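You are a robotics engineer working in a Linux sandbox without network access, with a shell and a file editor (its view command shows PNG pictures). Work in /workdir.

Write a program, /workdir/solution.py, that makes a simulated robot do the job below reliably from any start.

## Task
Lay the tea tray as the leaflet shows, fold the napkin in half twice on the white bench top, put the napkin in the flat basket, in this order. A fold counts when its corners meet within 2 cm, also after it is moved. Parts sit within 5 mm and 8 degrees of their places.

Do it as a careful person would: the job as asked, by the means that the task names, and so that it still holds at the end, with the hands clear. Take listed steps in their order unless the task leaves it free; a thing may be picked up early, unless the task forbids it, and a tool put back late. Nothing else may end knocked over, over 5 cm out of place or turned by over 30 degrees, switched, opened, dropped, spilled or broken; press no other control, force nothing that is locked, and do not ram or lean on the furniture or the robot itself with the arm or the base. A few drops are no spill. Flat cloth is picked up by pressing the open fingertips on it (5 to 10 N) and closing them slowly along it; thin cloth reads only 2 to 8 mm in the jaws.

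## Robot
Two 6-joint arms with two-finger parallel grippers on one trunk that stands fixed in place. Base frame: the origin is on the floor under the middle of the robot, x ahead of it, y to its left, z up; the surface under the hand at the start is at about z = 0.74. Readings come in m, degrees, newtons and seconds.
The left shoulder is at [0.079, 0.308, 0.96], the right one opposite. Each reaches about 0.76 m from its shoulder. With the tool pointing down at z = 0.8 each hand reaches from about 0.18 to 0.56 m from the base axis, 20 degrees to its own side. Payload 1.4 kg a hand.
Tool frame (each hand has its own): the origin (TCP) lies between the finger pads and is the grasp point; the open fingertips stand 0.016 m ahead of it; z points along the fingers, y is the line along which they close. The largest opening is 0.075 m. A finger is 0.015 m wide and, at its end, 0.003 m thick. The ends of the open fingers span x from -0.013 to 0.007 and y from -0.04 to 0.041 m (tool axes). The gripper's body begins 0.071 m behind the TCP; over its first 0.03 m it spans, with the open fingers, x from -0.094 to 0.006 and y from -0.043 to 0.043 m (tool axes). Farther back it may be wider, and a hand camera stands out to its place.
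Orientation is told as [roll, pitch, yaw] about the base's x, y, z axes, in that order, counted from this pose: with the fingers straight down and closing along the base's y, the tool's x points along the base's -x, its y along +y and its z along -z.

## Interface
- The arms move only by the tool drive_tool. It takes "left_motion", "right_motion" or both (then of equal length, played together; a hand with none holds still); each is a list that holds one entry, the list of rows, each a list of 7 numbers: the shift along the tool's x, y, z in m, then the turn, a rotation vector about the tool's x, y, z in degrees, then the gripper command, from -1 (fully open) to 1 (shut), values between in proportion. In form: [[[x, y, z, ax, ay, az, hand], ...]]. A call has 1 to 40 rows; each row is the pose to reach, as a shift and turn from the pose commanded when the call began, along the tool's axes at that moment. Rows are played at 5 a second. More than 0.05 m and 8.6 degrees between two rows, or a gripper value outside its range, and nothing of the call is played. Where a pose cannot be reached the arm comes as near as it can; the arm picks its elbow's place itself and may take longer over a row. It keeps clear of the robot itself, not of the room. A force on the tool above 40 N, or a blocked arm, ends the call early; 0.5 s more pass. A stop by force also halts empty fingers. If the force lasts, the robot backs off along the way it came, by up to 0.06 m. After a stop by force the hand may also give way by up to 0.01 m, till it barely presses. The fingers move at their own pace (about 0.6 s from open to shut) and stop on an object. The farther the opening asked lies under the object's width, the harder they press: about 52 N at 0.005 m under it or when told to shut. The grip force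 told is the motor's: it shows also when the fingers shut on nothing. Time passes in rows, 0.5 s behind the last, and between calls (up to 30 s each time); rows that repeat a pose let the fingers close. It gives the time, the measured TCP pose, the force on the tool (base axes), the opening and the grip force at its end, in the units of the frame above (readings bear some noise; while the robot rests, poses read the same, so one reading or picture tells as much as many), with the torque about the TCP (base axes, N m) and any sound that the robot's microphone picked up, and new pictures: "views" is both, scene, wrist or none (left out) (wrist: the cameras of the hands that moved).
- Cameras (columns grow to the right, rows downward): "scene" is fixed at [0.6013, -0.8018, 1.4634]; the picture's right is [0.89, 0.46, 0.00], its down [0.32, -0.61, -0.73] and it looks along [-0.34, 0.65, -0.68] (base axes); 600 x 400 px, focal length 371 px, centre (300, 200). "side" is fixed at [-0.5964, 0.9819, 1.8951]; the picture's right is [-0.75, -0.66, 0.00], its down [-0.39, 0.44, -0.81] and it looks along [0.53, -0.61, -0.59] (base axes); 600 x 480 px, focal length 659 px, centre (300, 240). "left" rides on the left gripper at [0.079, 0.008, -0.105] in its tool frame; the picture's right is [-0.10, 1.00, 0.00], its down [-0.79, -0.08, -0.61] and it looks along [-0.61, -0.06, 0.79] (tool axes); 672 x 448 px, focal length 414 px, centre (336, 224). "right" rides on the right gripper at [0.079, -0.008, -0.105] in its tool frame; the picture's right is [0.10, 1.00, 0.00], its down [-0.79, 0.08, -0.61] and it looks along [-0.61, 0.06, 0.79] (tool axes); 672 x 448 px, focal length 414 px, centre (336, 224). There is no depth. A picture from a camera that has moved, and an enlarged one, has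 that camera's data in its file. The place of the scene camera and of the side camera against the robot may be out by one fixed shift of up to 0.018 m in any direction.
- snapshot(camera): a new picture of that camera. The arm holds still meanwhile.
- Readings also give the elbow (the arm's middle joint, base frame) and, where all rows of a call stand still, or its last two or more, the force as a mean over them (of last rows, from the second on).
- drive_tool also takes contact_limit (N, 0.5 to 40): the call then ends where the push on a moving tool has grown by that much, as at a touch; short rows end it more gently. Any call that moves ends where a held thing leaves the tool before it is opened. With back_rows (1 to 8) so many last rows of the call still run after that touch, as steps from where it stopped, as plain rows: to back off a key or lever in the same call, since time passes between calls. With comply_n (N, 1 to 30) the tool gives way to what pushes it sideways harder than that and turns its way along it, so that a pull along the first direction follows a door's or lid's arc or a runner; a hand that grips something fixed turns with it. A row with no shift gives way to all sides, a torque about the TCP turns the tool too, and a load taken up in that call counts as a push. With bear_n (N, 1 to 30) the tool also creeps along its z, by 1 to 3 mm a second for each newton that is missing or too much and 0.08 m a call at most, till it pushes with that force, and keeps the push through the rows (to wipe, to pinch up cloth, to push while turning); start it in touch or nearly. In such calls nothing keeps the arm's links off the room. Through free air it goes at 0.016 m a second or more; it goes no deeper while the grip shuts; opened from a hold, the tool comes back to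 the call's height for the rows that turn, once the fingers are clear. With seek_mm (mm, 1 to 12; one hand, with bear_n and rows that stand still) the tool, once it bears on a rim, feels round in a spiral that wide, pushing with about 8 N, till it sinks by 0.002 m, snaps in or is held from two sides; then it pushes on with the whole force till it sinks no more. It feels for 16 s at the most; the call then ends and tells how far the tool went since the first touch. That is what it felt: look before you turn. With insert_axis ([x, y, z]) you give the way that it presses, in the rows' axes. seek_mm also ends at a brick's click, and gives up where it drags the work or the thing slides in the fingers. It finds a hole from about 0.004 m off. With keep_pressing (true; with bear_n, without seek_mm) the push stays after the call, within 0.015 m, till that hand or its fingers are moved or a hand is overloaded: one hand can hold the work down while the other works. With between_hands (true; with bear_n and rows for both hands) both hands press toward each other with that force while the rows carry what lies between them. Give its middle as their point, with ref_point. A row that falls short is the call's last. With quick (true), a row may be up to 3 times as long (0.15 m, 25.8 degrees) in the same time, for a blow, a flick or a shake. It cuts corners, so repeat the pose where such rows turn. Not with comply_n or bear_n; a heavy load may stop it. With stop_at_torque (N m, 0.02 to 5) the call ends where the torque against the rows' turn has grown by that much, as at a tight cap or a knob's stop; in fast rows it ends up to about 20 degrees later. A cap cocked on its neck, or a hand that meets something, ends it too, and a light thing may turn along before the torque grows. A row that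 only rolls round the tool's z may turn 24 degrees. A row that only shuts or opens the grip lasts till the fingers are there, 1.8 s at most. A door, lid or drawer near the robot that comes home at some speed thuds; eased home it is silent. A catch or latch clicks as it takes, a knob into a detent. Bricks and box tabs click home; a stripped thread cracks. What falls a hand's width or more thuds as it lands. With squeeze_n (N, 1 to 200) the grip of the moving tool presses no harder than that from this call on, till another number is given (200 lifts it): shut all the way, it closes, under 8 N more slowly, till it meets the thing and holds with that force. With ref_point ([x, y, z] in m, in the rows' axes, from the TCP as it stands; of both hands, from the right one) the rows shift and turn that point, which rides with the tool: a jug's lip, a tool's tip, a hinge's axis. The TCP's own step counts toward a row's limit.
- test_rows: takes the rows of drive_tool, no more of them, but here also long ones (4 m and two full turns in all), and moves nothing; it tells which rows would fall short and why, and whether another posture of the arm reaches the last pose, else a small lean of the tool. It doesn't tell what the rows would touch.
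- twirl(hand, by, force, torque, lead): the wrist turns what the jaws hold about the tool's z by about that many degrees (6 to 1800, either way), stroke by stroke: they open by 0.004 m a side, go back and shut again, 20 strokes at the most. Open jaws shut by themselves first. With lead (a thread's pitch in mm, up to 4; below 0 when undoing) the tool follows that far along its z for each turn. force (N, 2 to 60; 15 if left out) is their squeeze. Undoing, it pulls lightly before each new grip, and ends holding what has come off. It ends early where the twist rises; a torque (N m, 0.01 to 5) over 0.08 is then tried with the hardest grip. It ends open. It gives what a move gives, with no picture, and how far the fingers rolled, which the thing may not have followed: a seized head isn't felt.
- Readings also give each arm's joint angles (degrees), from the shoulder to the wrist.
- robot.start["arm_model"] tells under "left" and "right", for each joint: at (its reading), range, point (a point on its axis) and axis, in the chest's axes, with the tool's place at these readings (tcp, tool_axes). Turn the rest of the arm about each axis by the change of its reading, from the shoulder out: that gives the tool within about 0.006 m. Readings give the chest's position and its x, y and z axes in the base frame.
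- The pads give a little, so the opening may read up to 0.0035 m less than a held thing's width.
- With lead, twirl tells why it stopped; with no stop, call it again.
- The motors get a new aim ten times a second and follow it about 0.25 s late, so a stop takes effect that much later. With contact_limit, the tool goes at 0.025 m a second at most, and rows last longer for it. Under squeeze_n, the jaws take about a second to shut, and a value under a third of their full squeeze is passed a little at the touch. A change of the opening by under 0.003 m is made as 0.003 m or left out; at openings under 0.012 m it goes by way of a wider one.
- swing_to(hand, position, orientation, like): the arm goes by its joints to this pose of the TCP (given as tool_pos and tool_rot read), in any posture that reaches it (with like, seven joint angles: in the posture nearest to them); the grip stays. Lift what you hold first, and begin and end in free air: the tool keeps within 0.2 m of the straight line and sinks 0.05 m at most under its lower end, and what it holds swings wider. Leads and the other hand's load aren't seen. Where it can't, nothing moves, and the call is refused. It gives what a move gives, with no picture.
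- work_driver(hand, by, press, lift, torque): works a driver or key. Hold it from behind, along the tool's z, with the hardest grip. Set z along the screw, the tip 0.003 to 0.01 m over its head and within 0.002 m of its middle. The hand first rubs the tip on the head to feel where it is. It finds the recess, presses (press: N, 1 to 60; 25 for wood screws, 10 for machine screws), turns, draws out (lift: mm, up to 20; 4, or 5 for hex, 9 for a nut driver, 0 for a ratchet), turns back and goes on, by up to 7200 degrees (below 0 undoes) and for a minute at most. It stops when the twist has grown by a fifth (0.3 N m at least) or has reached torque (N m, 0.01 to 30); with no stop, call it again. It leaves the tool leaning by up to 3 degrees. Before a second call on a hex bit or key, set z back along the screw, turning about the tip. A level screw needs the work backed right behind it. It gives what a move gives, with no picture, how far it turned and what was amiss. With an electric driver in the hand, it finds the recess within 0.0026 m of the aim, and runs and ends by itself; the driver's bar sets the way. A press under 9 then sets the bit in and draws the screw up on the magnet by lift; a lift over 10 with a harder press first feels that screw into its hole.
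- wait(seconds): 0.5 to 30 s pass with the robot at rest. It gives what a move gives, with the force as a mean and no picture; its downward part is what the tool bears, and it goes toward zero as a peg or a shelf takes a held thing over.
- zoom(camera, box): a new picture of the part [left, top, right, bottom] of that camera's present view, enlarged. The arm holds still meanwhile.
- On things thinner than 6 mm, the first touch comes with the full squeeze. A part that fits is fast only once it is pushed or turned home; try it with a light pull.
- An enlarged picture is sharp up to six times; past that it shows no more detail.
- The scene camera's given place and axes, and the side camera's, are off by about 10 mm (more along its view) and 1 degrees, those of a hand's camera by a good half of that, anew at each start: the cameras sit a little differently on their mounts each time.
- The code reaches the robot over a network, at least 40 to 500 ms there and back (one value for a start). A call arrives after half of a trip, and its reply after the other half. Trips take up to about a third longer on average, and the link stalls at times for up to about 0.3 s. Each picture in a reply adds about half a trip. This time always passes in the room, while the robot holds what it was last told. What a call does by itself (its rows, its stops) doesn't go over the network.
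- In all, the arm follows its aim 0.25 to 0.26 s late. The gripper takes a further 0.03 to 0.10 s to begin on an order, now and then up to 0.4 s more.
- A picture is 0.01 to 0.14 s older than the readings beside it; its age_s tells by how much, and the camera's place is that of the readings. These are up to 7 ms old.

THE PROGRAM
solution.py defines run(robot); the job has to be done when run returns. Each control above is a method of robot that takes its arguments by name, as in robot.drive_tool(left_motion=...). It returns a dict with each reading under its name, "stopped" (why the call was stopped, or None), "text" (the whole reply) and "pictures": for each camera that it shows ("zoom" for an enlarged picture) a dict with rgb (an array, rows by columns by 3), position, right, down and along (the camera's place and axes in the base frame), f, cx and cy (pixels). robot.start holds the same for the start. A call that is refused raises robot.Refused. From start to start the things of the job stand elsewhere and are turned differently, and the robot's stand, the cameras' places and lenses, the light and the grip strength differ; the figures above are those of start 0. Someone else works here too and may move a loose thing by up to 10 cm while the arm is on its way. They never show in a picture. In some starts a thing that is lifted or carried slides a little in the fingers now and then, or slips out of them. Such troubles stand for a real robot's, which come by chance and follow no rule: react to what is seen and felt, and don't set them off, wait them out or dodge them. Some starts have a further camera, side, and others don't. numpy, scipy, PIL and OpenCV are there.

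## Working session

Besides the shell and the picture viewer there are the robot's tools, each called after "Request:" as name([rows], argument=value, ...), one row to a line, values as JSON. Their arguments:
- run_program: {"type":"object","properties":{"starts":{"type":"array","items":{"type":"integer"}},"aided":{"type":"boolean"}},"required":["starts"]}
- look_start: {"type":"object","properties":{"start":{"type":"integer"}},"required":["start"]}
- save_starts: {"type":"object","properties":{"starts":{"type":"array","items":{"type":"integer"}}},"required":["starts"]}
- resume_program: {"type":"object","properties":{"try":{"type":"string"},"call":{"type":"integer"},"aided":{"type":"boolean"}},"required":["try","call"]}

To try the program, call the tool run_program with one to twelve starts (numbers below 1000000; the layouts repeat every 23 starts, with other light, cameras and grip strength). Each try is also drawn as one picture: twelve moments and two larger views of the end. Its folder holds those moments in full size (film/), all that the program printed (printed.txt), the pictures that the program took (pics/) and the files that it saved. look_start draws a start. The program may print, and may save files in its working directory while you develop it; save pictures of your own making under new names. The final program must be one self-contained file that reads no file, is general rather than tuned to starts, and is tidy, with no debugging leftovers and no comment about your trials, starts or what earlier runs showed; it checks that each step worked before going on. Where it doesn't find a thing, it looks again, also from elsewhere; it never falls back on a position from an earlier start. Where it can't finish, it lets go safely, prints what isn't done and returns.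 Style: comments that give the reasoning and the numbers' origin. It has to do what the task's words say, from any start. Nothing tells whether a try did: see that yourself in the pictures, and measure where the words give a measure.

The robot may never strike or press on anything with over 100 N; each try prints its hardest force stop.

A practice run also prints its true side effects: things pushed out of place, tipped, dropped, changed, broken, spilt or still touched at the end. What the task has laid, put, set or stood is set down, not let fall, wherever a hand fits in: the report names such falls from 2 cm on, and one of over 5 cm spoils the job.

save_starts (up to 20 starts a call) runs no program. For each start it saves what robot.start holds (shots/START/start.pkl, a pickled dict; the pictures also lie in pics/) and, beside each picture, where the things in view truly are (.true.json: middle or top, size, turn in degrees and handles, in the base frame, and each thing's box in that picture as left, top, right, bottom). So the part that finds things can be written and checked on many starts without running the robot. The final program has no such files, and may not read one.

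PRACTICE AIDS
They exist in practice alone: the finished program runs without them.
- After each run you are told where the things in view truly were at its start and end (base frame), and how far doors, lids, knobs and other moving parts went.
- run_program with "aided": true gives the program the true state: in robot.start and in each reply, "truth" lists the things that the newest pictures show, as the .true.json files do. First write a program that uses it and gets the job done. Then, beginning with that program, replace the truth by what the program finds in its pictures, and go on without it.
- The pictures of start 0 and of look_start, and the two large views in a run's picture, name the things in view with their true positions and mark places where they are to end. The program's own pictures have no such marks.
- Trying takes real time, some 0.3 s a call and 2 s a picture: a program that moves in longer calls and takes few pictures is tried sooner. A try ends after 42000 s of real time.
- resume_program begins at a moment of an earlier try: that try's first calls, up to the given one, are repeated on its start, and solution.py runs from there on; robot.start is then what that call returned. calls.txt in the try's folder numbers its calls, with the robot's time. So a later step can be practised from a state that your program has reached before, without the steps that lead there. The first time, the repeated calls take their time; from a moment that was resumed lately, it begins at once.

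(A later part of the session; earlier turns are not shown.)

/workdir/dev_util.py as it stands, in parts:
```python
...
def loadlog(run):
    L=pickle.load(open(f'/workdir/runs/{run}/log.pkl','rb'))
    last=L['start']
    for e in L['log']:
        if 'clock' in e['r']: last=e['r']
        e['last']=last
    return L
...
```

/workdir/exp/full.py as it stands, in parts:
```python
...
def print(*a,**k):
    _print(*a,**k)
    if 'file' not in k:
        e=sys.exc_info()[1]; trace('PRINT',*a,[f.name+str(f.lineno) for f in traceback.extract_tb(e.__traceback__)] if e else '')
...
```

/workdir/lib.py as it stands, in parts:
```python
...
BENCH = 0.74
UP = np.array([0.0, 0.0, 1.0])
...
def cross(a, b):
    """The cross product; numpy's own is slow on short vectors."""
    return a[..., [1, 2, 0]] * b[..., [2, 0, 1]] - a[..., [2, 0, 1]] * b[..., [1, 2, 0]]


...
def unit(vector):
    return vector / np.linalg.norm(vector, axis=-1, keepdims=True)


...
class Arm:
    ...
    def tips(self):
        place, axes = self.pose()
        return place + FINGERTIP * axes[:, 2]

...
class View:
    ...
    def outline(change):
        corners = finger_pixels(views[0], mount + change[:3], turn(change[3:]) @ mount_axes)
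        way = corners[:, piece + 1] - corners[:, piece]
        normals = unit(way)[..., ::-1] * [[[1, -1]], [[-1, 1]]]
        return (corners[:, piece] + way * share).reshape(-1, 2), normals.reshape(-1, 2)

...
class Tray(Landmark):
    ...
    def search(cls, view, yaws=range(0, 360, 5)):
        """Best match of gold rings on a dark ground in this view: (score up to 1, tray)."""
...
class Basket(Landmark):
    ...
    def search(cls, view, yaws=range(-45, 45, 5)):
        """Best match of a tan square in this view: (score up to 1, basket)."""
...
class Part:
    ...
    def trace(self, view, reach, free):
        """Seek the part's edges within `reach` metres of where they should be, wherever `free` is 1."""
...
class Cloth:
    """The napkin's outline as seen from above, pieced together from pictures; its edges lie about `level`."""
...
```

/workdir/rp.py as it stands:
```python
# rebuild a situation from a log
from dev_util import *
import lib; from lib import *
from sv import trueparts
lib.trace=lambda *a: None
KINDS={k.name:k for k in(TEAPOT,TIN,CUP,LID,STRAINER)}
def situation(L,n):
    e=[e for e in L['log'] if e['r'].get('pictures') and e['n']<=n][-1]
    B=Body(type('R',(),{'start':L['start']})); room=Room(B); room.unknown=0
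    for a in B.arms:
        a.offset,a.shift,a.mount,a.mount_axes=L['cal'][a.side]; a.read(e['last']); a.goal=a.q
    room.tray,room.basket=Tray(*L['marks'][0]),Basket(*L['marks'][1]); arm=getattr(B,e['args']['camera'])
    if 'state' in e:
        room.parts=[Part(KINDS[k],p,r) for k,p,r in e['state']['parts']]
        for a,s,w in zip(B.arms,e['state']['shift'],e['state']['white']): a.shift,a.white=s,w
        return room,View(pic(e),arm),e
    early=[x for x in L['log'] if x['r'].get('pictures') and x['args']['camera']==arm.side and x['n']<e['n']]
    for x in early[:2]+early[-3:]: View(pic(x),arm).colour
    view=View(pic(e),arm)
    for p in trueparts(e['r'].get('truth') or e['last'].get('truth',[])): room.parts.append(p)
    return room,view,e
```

```bash
cd /workdir && cat src/20_arm.py src/25_body.py
```

```text
# ---------------------------------------------------------------- the arms

JOINTS = [0, 1, 3, 4, 5, 6]  # the third of the seven readings is not a joint
FULL_GAP = 0.075
FINGERTIP = 0.016  # ahead of the TCP
# Nominal place and rotation vector of each hand camera in its tool frame.
MOUNTS = {'left': ([0.0792, 0.0079, -0.1054], [-0.4969, -0.5473, 1.6017]),
          'right': ([0.0794, -0.0078, -0.1045], [-0.5336, -0.4839, 1.4153])}
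# How far each joint trails its command when it slides (friction over stiffness).
FRICTION = rad([0.24, 0.65, 0.55, 0.42, 0.40, 0.40])
# The joints' stiffness in N m per radian, from how far the arm gives under a known push.
STIFFNESS = np.array([80.0, 80.0, 80.0, 10.0, 10.0, 10.0])
# How far each joint gives beyond its reading, per metre of lever to the hand's weight.
GIVE = np.array([0.0, 0.02, 0.0, 0.18, 0.2, 0.0])
# The elbow is straight at 14 degrees. Near that the arm can no longer correct its reach, and
# the joints' friction reads as a force large enough to stop it; so it stays well bent if it can.
LEAST_ELBOW, EASY_ELBOW = rad(22), rad(44)


class Arm:
    """Kinematics, calibration and state of one arm.

    Joint angles are always the motors' readings. Poses are true ones: the
    wrist sits some degrees off its readings and the whole arm a few
    centimetres off its place, which `offset` and `shift` make good.
    """

    def __init__(self, start, side):
        model, chest = start['arm_model'][side], np.array(start['chest position'])
        self.side, self.sign = side, 1 if side == 'left' else -1
        self.model_at = rad(model['at'])[JOINTS]
        self.low, self.high = rad(model['range'])[JOINTS].T + rad([[2.5], [-2.5]])
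        self.low[2] = LEAST_ELBOW
        self.points = np.array(model['point'])[JOINTS] + chest
        self.axes = unit(np.array(model['axis'])[JOINTS])
        self.twists = np.zeros((6, 4, 4))
        self.twists[:, :3] = np.dstack([cross(np.eye(3), self.axes[:, None]), cross(self.points, self.axes)])
        self.tcp = np.array(model['tcp']) + chest
        self.tool_axes = squared_up(np.array(model['tool_axes']).T)
        self.offset, self.shift = np.zeros(6), np.zeros(3)
        self.mount, self.mount_axes = np.array(MOUNTS[side][0]), turn(MOUNTS[side][1])
        self.q = self.model_at.copy()
        self.read(start)
        self.jaws = self.gap            # the opening last asked for
        self.goal = self.q.copy()       # where the joints were last meant to go
        self.drag = np.zeros(6)         # the command's lead over that, against friction
        self.sag = np.zeros(6)          # and against load, learnt from the readings
        self.aim = self.chain(self.q)[:2]
        self.load = self.held = None    # the part in the fingers, and its pose in the tool frame
        self.way_back = None          # the move that would return it
        self.pinch = None               # where it was last sent while at the napkin
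        self.white = np.full(3, 150, np.float32)  # the bench as this hand's camera last saw it

    def chain(self, q):
        """Tool place and axes, and each joint's point and axis, of the ideal arm."""
        angles = (q - self.model_at)[:, None, None]
        steps = np.eye(4) + np.sin(angles) * self.twists + (1 - np.cos(angles)) * (self.twists @ self.twists)
        frames = np.array(list(accumulate(steps, np.dot)))
        axes, places = frames[:, :3, :3], frames[:, :3, 3]
        return (axes[5] @ self.tcp + places[5], axes[5] @ self.tool_axes,
                (axes @ self.points[:, :, None])[:, :, 0] + places, (axes @ self.axes[:, :, None])[:, :, 0])

    def unchain(self, place, axes, seed, low, high):
        """Joint angles of the ideal arm for a pose, and how far they miss it."""
        q, miss = np.clip(seed, low, high), np.inf
        for _ in range(40):
            p, r, points, directions = self.chain(q)
            error = np.concatenate([place - p, 0.2 * turn_of(axes @ r.T)])
            before, miss = miss, np.linalg.norm(error)
            if miss < 3e-5 or abs(before - miss) < 2e-3 * miss:
                break
            jacobian = np.concatenate([cross(directions, p - points).T, 0.2 * directions.T])
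            step = np.linalg.solve(jacobian.T @ jacobian + 1e-5 * np.eye(6), jacobian.T @ error)
            q = np.clip(q + step * min(1.0, 0.5 / (abs(step).max() + 1e-9)), low, high)
        return q, miss

    def joints_read_at(self, place, axes):
        """Joint readings behind a pose reading, which is finer than they are."""
        return self.unchain(place, axes, self.q, self.low - 0.08, self.high + 0.08)[0]

    def read(self, reply):
        self.q = rad(reply[self.side + '_joint angles'])[JOINTS]
        axes = Rotation.from_euler('xyz', reply[self.side + '_tool_rot'], degrees=True).as_matrix()
        self.q = self.joints_read_at(np.array(reply[self.side + '_tool_pos']), axes @ FINGERS_DOWN)
        self.gap = reply[self.side + '_finger_gap']
        self.force = np.array(reply[self.side + '_force'])

    def give(self, q):
        place, axes, points, directions = self.chain(q)
        lever = place - 0.1 * axes[:, 2] - points
        return GIVE * (directions[:, 1] * lever[:, 0] - directions[:, 0] * lever[:, 1])

    def true_chain(self, q):
        place, axes, points, _ = self.chain(q + self.offset + self.give(q + self.offset))
        return place + self.shift, axes, points + self.shift

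    def pose(self, q=None):
        return self.true_chain(self.q if q is None else q)[:2]

    def bearing(self, place):
        """Compass direction and distance of a place from the shoulder's upright axis."""
        way = place - self.shift - self.points[0]
        return heading(way), np.hypot(way[0], way[1])

    def solve(self, place, axes, seed=None):
        """Joint readings that put the tool truly at this pose, or None."""
        if seed is None:
            azimuth = self.bearing(place)[0]
            twist = wrapped(heading(axes[:, 1]) - np.pi / 2 - azimuth)
            seed = np.array([-self.sign * azimuth, 0.6, 1.4, 0.9, np.pi / 2, self.sign * twist])
        q, miss = self.unchain(place - self.shift, axes, seed + self.offset,
                               self.low + self.offset, self.high + self.offset)
        return q - self.offset - self.give(q - self.give(q)) if miss < 3e-4 else None

    def tips(self):
        place, axes = self.pose()
        return place + FINGERTIP * axes[:, 2]

    def lead_per_newton(self, q):
        """The command's lead that presses the fingertips straight down.

        A command that merely lies below the bench would also tip the hand, for the joints give unequally.
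        """
        place, axes, points, directions = self.chain(q + self.offset)
        return -cross(directions, place + FINGERTIP * axes[:, 2] - points)[:, 2] / STIFFNESS

    def rows(self, track, gaps, pushes):
        """drive_tool rows for a track of joint angles, led ahead by friction, sag and the push."""
        place, axes = self.aim
        rows = []
        for q, gap, push in zip(track, gaps, pushes):
            self.drag = np.clip(self.drag + 6 * (q - self.goal), -FRICTION, FRICTION)
            self.goal = q
            lead = self.drag + self.sag + push * self.lead_per_newton(q)
            self.aim = self.chain(np.clip(q + lead, self.low - 0.035, self.high + 0.035))[:2]
            rows.append([*(axes.T @ (self.aim[0] - place)), *np.degrees(turn_of(axes.T @ self.aim[1])),
                         np.clip(1 - 2 * gap / FULL_GAP, -1, 1)])
        self.jaws = gaps[-1]
        return [[[float(value) for value in row] for row in rows]]

    def learn_miss(self):
        """Lead the next command by what the last one missed; a joint that must turn back crosses its friction."""
        miss = self.goal - self.q
        back = (miss * self.drag < 0) & (abs(miss) > rad(0.12))
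        self.drag[back] = 0.5 * FRICTION[back] * np.sign(miss[back])
        self.sag = np.clip(self.sag + 0.9 * miss, -rad(4), rad(4))


class Body:
    """Moves the arms and takes their pictures."""

    def __init__(self, robot):
        self.robot = robot
        self.left, self.right = self.arms = Arm(robot.start, 'left'), Arm(robot.start, 'right')

    def other(self, arm):
        return self.right if arm is self.left else self.left

    def take(self, reply):
        for arm in self.arms:
            arm.read(reply)
        return reply

    def play(self, tracks, gaps=None, pushes=None, cloth=False, **options):
        """Play joint tracks ({arm: rows}) of equal length; gaps and pushes give each arm's opening and downward push.

        Limp cloth can set off the robot's slip stop while it is still held, so with `cloth` the move goes on after that.
        """
        count, first = len(next(iter(tracks.values()))), 0
        plans = {arm: (track, np.broadcast_to((gaps or {}).get(arm, arm.jaws), count),
                       np.broadcast_to((pushes or {}).get(arm, 0.0), count)) for arm, track in tracks.items()}
        while first < count:
            motions = {arm.side + '_motion': arm.rows(*(column[first:first + 40] for column in plan))
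                       for arm, plan in plans.items()}
            try:
                reply = self.take(self.robot.drive_tool(**motions, **options))
            except self.robot.Refused as refusal:
                reply = {'stopped': f'refused: {refusal}'}
            slip = cloth and re.search(r'row (\d+).*left the tool', reply['stopped'] or '')
            first += int(slip[1]) if slip else 40
            if slip:
                for arm in tracks:
                    arm.goal, arm.aim = arm.q.copy(), arm.chain(arm.q)[:2]
                first = min(first, count - 1)
            elif reply['stopped'] or 'out of reach' in reply['text']:
                trace('STOP', reply['stopped'])
                for arm in tracks:
                    self.lose_aim(arm)
                return False
        return True

    @staticmethod
    def lose_aim(arm):
        """After a stop the robot's command lies about where the arm is."""
        arm.goal, arm.drag, arm.sag = arm.q.copy(), np.zeros(6), np.zeros(6)
        arm.aim = arm.chain(arm.q)[:2]

    def renew_aim(self, arm):
        """In free air, command the present pose outright, so that the command is known again."""
        place, axes = arm.chain(arm.q)[:2]
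        angles = Rotation.from_matrix(axes @ FINGERS_DOWN).as_euler('xyz', degrees=True)
        self.lose_aim(arm)
        try:
            self.take(self.robot.swing_to(hand=arm.side, position=place.tolist(), orientation=angles.tolist(),
                                          like=np.insert(np.degrees(arm.q), 2, 0.0).tolist()))
        except self.robot.Refused:
            pass

    def settle(self, arms, within=0.001, tries=4):
        """Nudge the command till the readings are at the goal."""
        for _ in range(tries):
            off = [arm for arm in arms if np.linalg.norm(arm.pose()[0] - arm.pose(arm.goal)[0]) > within]
            if not off:
                break
            for arm in off:
                arm.learn_miss()
            self.play({arm: [arm.goal] for arm in off})

    def look(self, arm):
        picture = self.robot.snapshot(camera=arm.side)['pictures'][arm.side]
        return View(picture, arm)


def filled(corners, step):
    """Joint postures with more put between them, so that no joint turns by over `step` at once."""
    return [corners[0]] + [q for a, b in zip(corners, corners[1:])
                           for q in np.linspace(a, b, 2 + int(abs(b - a).max() / step))[1:]]


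def paced(arm, corners, step, sweep=rad(6.5)):
    """Rows through joint postures, at most `step` metres and `sweep` apart, easing in and out."""
    fine = np.array(filled(corners, 0.1))
    poses = [arm.pose(q) for q in fine]
    lengths = [max(np.linalg.norm(b[0] - a[0]) / step, np.linalg.norm(turn_of(b[1] @ a[1].T)) / sweep, 1e-6)
               for a, b in zip(poses, poses[1:])]
    along = np.r_[0, np.cumsum(lengths)]
    count = int(np.ceil(along[-1] + 1))
    speeds = np.minimum(1, 0.5 * np.minimum(np.arange(1, count + 1), np.arange(count, 0, -1)))
    marks = np.cumsum(speeds) / speeds.sum() * along[-1]
    return np.array([np.interp(marks, along, column) for column in fine.T]).T


def straight(arm, start, place, axes, spacing=0.015):
    """Postures along a straight line from posture `start` to a pose, or None."""
    p, r = arm.pose(start)
    swing = turn_of(axes @ r.T)
    count = int(max(np.linalg.norm(place - p) / spacing, np.linalg.norm(swing) / 0.12)) + 1
    track = [start]
    for t in np.arange(1, count + 1) / count:
        track.append(arm.solve(p + t * (place - p), turn(t * swing) @ r, track[-1]))
        if track[-1] is None:
            return None
    return track
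```

```bash
cd /workdir && cat exp/devlog.py dev_util.py | head -120; sed -n '/fold/,$p' runs/042_start207/trace.txt | cut -c1-170 | grep -v slow
```

```text
import pickle, time
class Logged:
    """dev only: records every call"""
    def __init__(s,robot):
        s.__dict__.update(r=robot,start=robot.start,Refused=robot.Refused,log=[],tag='',last=robot.start,truth={})
    def __getattr__(s,n):
        f=getattr(s.r,n)
        def call(**k):
            r=f(**k)
            if 'clock' in r: s.last=r
            rec={a:b for a,b in r.items() if a!='pictures'}
            rec['pictures']={c:dict({a:b for a,b in p.items() if a!='rgb'},png=cv2.imencode('.png',np.asarray(p['rgb']))[1]) for c,p in r.get('pictures',{}).items()}
            s.log.append(dict(n=len(s.log)+1,call=n,args=k,tag=s.tag,r=rec))
            room=globals().get('ROOM',[None])[0]
            if room and n=='snapshot': s.log[-1]['state']=dict(parts=[(p.kind.name,p.place,p.axes) for p in room.parts],shift=[a.shift for a in room.body.arms],white=[a.white for a in room.body.arms],marks=[t and (*t.place[:2],t.yaw) for t in (room.tray,room.basket)])
            return r
        return call
    def extra(s): return [l for l in s.last['text'].split('\n') if not l.startswith(('left_','right_','chest','clock','left joints','right joints'))]
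    def save(s,**k): pickle.dump(dict(start=s.start,log=s.log,**k),open('log.pkl','wb'))
LOG=[None]
def trace(*a):
    r=LOG[0]; print(len(r.log) if r else '',*[np.array2string(x,precision=3,suppress_small=True,separator=',').replace(' ','') if isinstance(x,np.ndarray) else x for x in a],file=TRACE)
    if r and a[0] in('HOP',): r.tag=a[1]
import sys,io
TRACE=open('trace.txt','w',buffering=1)

def save_room(robot,room):
    robot.save(cal={a.side:(a.offset,a.shift,a.mount,a.mount_axes) for a in room.body.arms},marks=[t and (*t.place[:2],t.yaw) for t in (room.tray,room.basket)])
import pickle, json, numpy as np, cv2
from PIL import Image
def load(s): return pickle.load(open(f'/workdir/shots/{s}/start.pkl','rb'))
def truth(s):
    import glob
    out=[]
    for f in glob.glob(f'/workdir/shots/{s}/pics/*.true.json'):
        for t in json.load(open(f))['things']:
            key=(t['name'],tuple(t.get('centre',t.get('top'))))
            if key not in [k for k,_ in out]: out.append((key,t))
    return [t for _,t in out]
def sheet(ims,cols,path,labels=None):
    h=max(i.shape[0] for i in ims); w=max(i.shape[1] for i in ims)
    rows=(len(ims)+cols-1)//cols
    S=np.zeros((rows*h,cols*w,3),np.uint8)
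    for k,i in enumerate(ims):
        i=np.ascontiguousarray(i).copy()
        if i.ndim==2: i=np.dstack([i]*3)
        if labels: cv2.putText(i,str(labels[k]),(4,16),0,0.55,(255,255,0),2)
        S[k//cols*h:k//cols*h+i.shape[0],k%cols*w:k%cols*w+i.shape[1]]=i
    Image.fromarray(S).save(path)
def loadlog(run):
    L=pickle.load(open(f'/workdir/runs/{run}/log.pkl','rb'))
    last=L['start']
    for e in L['log']:
        if 'clock' in e['r']: last=e['r']
        e['last']=last
    return L
def pic(e):
    c,p=next(iter(e['r']['pictures'].items()))
    return dict(p,rgb=cv2.imdecode(p['png'],1))
315 ===== fold clock 605 real 2632
321 CLOTH [0.306,0.313] [0.38,-0.151,0.74] -2 1.0
321 flat [148,153,1] [143,-151,1] [-160,-152,2] [-154,152,1] 75.2 74.8 120
321 SHEET [0.3,-0.014,0.74] 16 17.5
325 unmoved 312 [6.,6.,7.]
326 unmoved 399 [1.414,2.,2.]
336 pinched [148,129,1] [144,-128,1] [-159,-129,1] [-153,125,1] 1.6 1.6 
341 laid [297,154,2] [296,150,1] [-6,157,1] [-4,149,2] 2.0 1.6 
350 CLOTH [0.154,0.307] [0.422,-0.132,0.74] 15 1.0
352 LANDMARK Basket [0.1,-1.8,5.7] -0.1
352 SHEET [0.32,-0.069,0.74] 32 11.8
352 strip [298,153,2] [297,149,1] [-5,151,1] [-3,143,2] 75.2 74.8 
354 unmoved 229 [3.162,6.,6.708]
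366 fin [293,152,2] [292,148,1] [-2,156,35] [5,151,40] 75.2 1.6 
372 corner [293,152,2] [292,148,1] [-1,157,35] [6,150,40] seen [3,147,41] off 8
379 hang [15,125,26] [9,118,27] [9,161,303] [13,150,306] 2.0 1.6 
381 over [-62,126,26] [-65,123,29] [-71,163,308] [-66,152,309] 2.0 1.6 
382 drawn [-16,136,1] [-18,140,2] [31,162,243] [34,152,244] 2.0 1.6 
383 apex [-9,141,1] [-15,141,2] [129,162,143] [132,151,145] 2.0 1.6 
385 lower [-5,143,1] [-10,143,2] [52,160,90] [59,151,93] seen [-6,138,0] off 5
386 down [-4,-4,-15] [-10,-3,-14] [7,8,14] [8,-2,15] at [0,147,16] MAX 34 2.0 1.6 
389 low [3,-3,-8] [-2,-3,-6] [-5,7,4] [4,-1,11] at [-10,140,9] MAX 19 2.0 20.0 
395 CLOTH [0.165,0.155] [0.405,-0.078,0.74] 30 1.0
395 ===== away clock 832 real 4047
397 LANDMARK Basket [0.1,-1.7,2.7] -0.1
397 packet [7,-3,-1] [1,-3,-1] [-8,8,0] [0,-2,1] at [13,159,2] MAX 18 74.8 74.8 153
399 unmoved 458 [2.236,4.123,8.544]
408 gripped [2,-1,-1] [-5,-3,-1] [-15,7,-1] [18,-3,2] at [21,159,2] MAX 35 74.8 3.2 
410 entry [-2,0,-1] [-1,7,-1] [8,17,-1] [-4,-25,2] at [175,198,2] MAX 42 74.8 2.4 
412 in [-3,2,-1] [-4,11,-1] [4,18,-1] [2,-30,2] at [88,52,6] MAX 48 74.8 2.8 
418 CLOTH [0.172,0.156] [0.285,-0.461,0.74] -7 1.0
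418 PRINT All done. 
423 basket [-3,1,-1] [-4,10,-1] [5,17,-1] [2,-28,2] at [88,52,6] MAX 45 74.8 74.8 
423 ===== end clock 891 real 4378
```

```bash
cd /workdir && cat src/*.py > lib.py && cat > t92.py <<'E'
from rp import *
import re,sys,glob,os
def icp(pts,outline):
    tree=cKDTree(outline); 
    i=np.arange(len(outline)); tang=unit(outline[(i+8)%len(i)]-outline[i-8]+1e-9); nrm=cross(UP,tang)
    def f(x):
        p=pts+[x[0],x[1],0]; j=tree.query(p)[1]
        return np.r_[((p-outline[j])*nrm[j]).sum(1)/.002/np.sqrt(len(p)/30),x/.01]
    r=least_squares(f,np.zeros(2),loss='soft_l1',x_scale=.001,diff_step=None,f_scale=.3)
    return r.x*1e3, np.sqrt(np.diag(np.linalg.inv(r.jac.T@r.jac)))*1e3
for run in sys.argv[1:]:
    L=loadlog(run); T=[l.split() for l in open(f'runs/{run}/trace.txt')]
    print('==',run)
    k=0
    for t in T:
        if len(t)<2: continue
        if t[1]=='CLOTH':
            n=int(t[0]); es=[]
            for e in L['log'][:n][::-1]:
                if e['r'].get('pictures'): es.append(e)
                elif e['call']=='drive_tool' and e['args'].get('squeeze_n') or e['n']<prev: break
            lev=BENCH+(.001 if k==0 else .005); k+=1
            sits=[situation(L,e['n']) for e in es]
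            room=sits[0][0]; cloth=Cloth(room,[s[1] for s in sits],lev); who=''.join(s[1].arm.side[0] for s in sits)
        if t[1]=='unmoved':
            room,view,e=situation(L,int(t[0])); now=Cloth(room,[view],cloth.level)
            near=now.outline[now.sure&(np.linalg.norm(now.outline-view.arm.tips(),axis=1)<.2)]
            d,s=icp(near,cloth.outline)
            print(k,'outline by',who,'| arm',view.arm.side,len(near),'shift',d.round(1),'+-',s.round(1))
        if t[1] not in('CLOTH',): prev=int(t[0]) if t[0].isdigit() else prev
E
python3 t92.py 042_start207 042_start209 042_start210 042_start211 042_start212 042_start225 $(ls runs | grep ^043)
```

```text
== 042_start207
1 outline by rrrr | arm left 312 shift [5.  5.6] +- [0.9 0. ]
1 outline by rrrr | arm right 399 shift [-0.4 -1.2] +- [0.9 0.5]
2 outline by rrr | arm right 229 shift [ 3.  -5.8] +- [0.6 0.6]
3 outline by r | arm right 458 shift [-0. -0.] +- [0. 0.]
== 042_start209
1 outline by llll | arm left 410 shift [0. 0.] +- [0. 0.]
1 outline by llll | arm right 404 shift [-0.  0.] +- [0. 5.]
2 outline by rllr | arm right 247 shift [ 0.7 -9.1] +- [0.6 0.6]
3 outline by r | arm right 438 shift [-0.6 -1. ] +- [0.8 0.8]
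== 042_start210
1 outline by rrrl | arm left 371 shift [3.5 5.8] +- [0.7 0.5]
1 outline by rrrl | arm right 470 shift [ 2.9 -0.8] +- [0.7 0.5]
2 outline by rr | arm right 247 shift [ 2.7 -6.1] +- [0.6 0.5]
3 outline by rr | arm right 381 shift [0.4 3.7] +- [0.6 0.8]
== 042_start211
1 outline by rrrr | arm left 400 shift [7.3 6.9] +- [1.2 0.6]
1 outline by rrrr | arm right 399 shift [-0.  0.] +- [0.  0.7]
2 outline by rr | arm right 236 shift [ 3.1 -9.3] +- [0.6 0.5]
3 outline by rr | arm right 305 shift [0.6 2.3] +- [0.8 0.8]
== 042_start212
1 outline by rrrr | arm left 383 shift [3.8 7.4] +- [0.9 0.5]
1 outline by rrrr | arm right 461 shift [ 2.2 -1.1] +- [0.8 0.5]
2 outline by rr | arm right 230 shift [ 2.8 -6.9] +- [0.6 0.5]
3 outline by r | arm right 368 shift [-1.4  5. ] +- [0.7 0.8]
== 042_start225
1 outline by rrrl | arm left 389 shift [3.3 6.6] +- [1.  0.5]
1 outline by rrrl | arm right 456 shift [-0.6 -1.2] +- [0.7 0.5]
== 043_start100
1 outline by rrr | arm left 381 shift [6.  8.9] +- [1.  0.5]
1 outline by rrr | arm right 323 shift [1.  0.8] +- [0.7 0.6]
2 outline by rr | arm right 246 shift [ 2.4 -5.4] +- [0.6 0.6]
3 outline by rr | arm right 462 shift [-1.6  5.5] +- [0.7 0.8]
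== 043_start101
1 outline by rrr | arm left 356 shift [4.3 6.1] +- [0.9 0.5]
1 outline by rrr | arm right 224 shift [0.8 1.4] +- [0.7 0.6]
2 outline by rr | arm right 223 shift [ 6.1 -4. ] +- [0.6 0.6]
3 outline by rr | arm right 318 shift [-1.5  4.8] +- [0.7 0.7]
4 outline by rr | arm right 311 shift [-3.5  3.2] +- [0.  0.8]
5 outline by rr | arm right 342 shift [0. 0.] +- [0.8 0. ]
== 043_start102
1 outline by lrl | arm left 366 shift [6.3 4.1] +- [0.7 0. ]
1 outline by lrl | arm right 408 shift [0. 0.] +- [0. 0.]
2 outline by lll | arm right 232 shift [ 2.5 -8.7] +- [0.6 0.6]
3 outline by l | arm right 366 shift [  6.9 -11.9] +- [1.1 0. ]
4 outline by l | arm right 362 shift [ 0. -0.] +- [1.1 0. ]
5 outline by l | arm right 360 shift [  2.  -12.9] +- [1. 1.]
== 043_start103
1 outline by rrr | arm left 366 shift [ 7.2 10.7] +- [0.7 0.6]
1 outline by rrr | arm right 233 shift [0. 0.] +- [0.7 0.7]
2 outline by rr | arm right 217 shift [ 6.6 -5.3] +- [0.6 0.6]
3 outline by r | arm right 282 shift [-0.  0.] +- [3.5 0. ]
4 outline by l | arm right 314 shift [-0. -0.] +- [0.  1.7]
5 outline by rr | arm right 302 shift [-0. -0.] +- [0. 0.]
== 043_start104
1 outline by rrr | arm left 365 shift [ 4.3 10.3] +- [0.7 0.5]
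1 outline by rrr | arm right 386 shift [-1.2 -3.1] +- [0.7 0.5]
2 outline by rr | arm right 256 shift [ 3.  -9.2] +- [0.6 0.6]
3 outline by r | arm right 441 shift [-0. -0.] +- [0.  0.9]
4 outline by rr | arm right 333 shift [-5.4  3.4] +- [0.8 0.7]
5 outline by rr | arm right 389 shift [ 0. -0.] +- [0. 0.]
== 043_start106
1 outline by rrr | arm left 181 shift [ 0. -0.] +- [0.  0.8]
1 outline by rrr | arm right 407 shift [ 1.3 -3.2] +- [0.8 0.5]
2 outline by rr | arm right 258 shift [0. 0.] +- [0.  2.5]
3 outline by rr | arm right 311 shift [-0.  0.] +- [1.  0.9]
== 043_start107
1 outline by lll | arm left 245 shift [-0.  0.] +- [1.8 0. ]
1 outline by lll | arm right 410 shift [  6.7 -11.3] +- [1.1 0.9]
2 outline by rr | arm right 192 shift [ 0. -0.] +- [1.2 0. ]
3 outline by ll | arm right 414 shift [  3.1 -10.1] +- [0.9 1. ]
4 outline by rl | arm right 405 shift [ 0. -0.] +- [1.3 0. ]
5 outline by rr | arm right 397 shift [-2.5 -0.3] +- [0.8 0.8]
== 043_start108
1 outline by rrr | arm left 355 shift [4.9 9.3] +- [0.7 0.5]
1 outline by rrr | arm right 278 shift [ 1.9 -1.5] +- [0.6 0.6]
2 outline by rrrrrr | arm right 198 shift [ 2.3 -3.2] +- [0.7 0.7]
3 outline by r | arm right 274 shift [-0.  0.] +- [2.2 0. ]
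4 outline by rr | arm right 259 shift [1.1 5.6] +- [0.7 0.8]
== 043_start109
1 outline by rrr | arm left 351 shift [0. 0.] +- [1.5 0. ]
1 outline by rrr | arm right 350 shift [-2.9  0.5] +- [0.9 0. ]
2 outline by rr | arm right 233 shift [ 1.9 -5.7] +- [0.7 0.6]
3 outline by r | arm right 377 shift [-1.9  4.1] +- [0.6 0.7]
4 outline by rr | arm right 408 shift [-2.3  3.3] +- [0.5 0.5]
5 outline by rr | arm right 430 shift [0. 0.] +- [0. 0.]
== 043_start111
1 outline by rrr | arm left 200 shift [8.8 6.1] +- [0.8 0. ]
1 outline by rrr | arm right 465 shift [-0. -0.] +- [0.7 0. ]
2 outline by rr | arm right 251 shift [ 0.1 -0.9] +- [0.7 0.7]
3 outline by r | arm right 444 shift [0.1 3.7] +- [0.7 0.8]
4 outline by rr | arm right 433 shift [1.2 1.9] +- [0.7 1. ]
5 outline by rr | arm right 525 shift [0. 0.] +- [0.  0.8]
== 043_start112
1 outline by rrrrrr | arm left 177 shift [5.4 2.7] +- [0.6 0.8]
1 outline by rrrrrr | arm right 398 shift [ 0.2 -2.5] +- [0.7 0.5]
2 outline by rrr | arm right 255 shift [ 2.8 -5. ] +- [0.6 0.6]
3 outline by rr | arm right 417 shift [ 0. -0.] +- [0.6 0. ]
4 outline by rr | arm right 411 shift [-4.1  6.7] +- [0.6 0. ]
5 outline by rr | arm right 412 shift [-3.1  7.4] +- [0.7 1.1]
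== 043_start21
1 outline by rrr | arm left 440 shift [4.5 3.8] +- [1.  0.7]
1 outline by rrr | arm right 439 shift [ 5.1 -1. ] +- [0.6 0.5]
2 outline by rr | arm right 250 shift [0. 0.] +- [0.  1.7]
3 outline by r | arm right 302 shift [ 7. 11.] +- [0.8 0.8]
4 outline by rr | arm right 318 shift [7.3 8.2] +- [0.8 0.9]
```

```bash
cd /workdir && python3 - <<'E'
import glob,re,numpy as np
for d in sorted(glob.glob('runs/042_*')):
    T=[l.split() for l in open(d+'/trace.txt')]
    out=[];first=True
    for t in T:
        if len(t)>1 and t[1]=='HOP': first=True
        if len(t)>2 and t[1] in('ring','host') and first:
            first=False
            m=re.search(r'\[(.*)\]',' '.join(t))
            out.append(t[1][0]+('%.0f'%np.hypot(*[float(x) for x in m[1].split(',')][:2]) if m else '-'))
    print(d[-3:],*out)
E
grep -h CHECK runs/042_*/trace.txt | awk '{print $3,$4}' | sort | awk '{a[$1]=a[$1]" "$2} END{for(k in a)print k,a[k]}'; sed -n '100,160p' runs/042_start213/trace.txt | cut -c1-150; grep -n "CHECK strainer" runs/042_start213/trace.txt
```

```text
207 r0 h2 h1 r6 r1 r4 r4
208 r9 h7 h8 r20 r18 r18 r17 r18 r18 r18 r17 r18 r19 r19 r19 r18 r19
209 r1 h1 h1 r1 r2 r1 r2
210 r2 h2 h2 r4 r2 r2 r3
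211 r2 h3 h2 r5 r3 r- r3
212 r2 h2 h1 r4 r3 r2 r6
213 r2 h1
214
218
225 r- r- h3 h2 r5 r2 r5 r5
228 r1 h2 h2 r2 r1 r1 r5
229
tin  0.71 0.91 0.91 0.94 0.95 0.95 0.96
strainer  0.24 0.99 0.99 0.99 1.0 1.0 1.0 1.0 1.0
lid  0.65 0.69 0.81 0.82 0.82 0.84 0.84 0.85
cup  0.68 0.84 0.84 0.85 0.85 0.86 0.86 0.86 0.86 0.87 0.89 0.89 0.89 0.91 0.91 0.92 0.94 0.95 0.95 0.96 0.96
teapot  0.92 0.93 0.95 0.95 0.95 0.95 0.96 0.96 0.96
40:140 CHECK strainer 0.24
```

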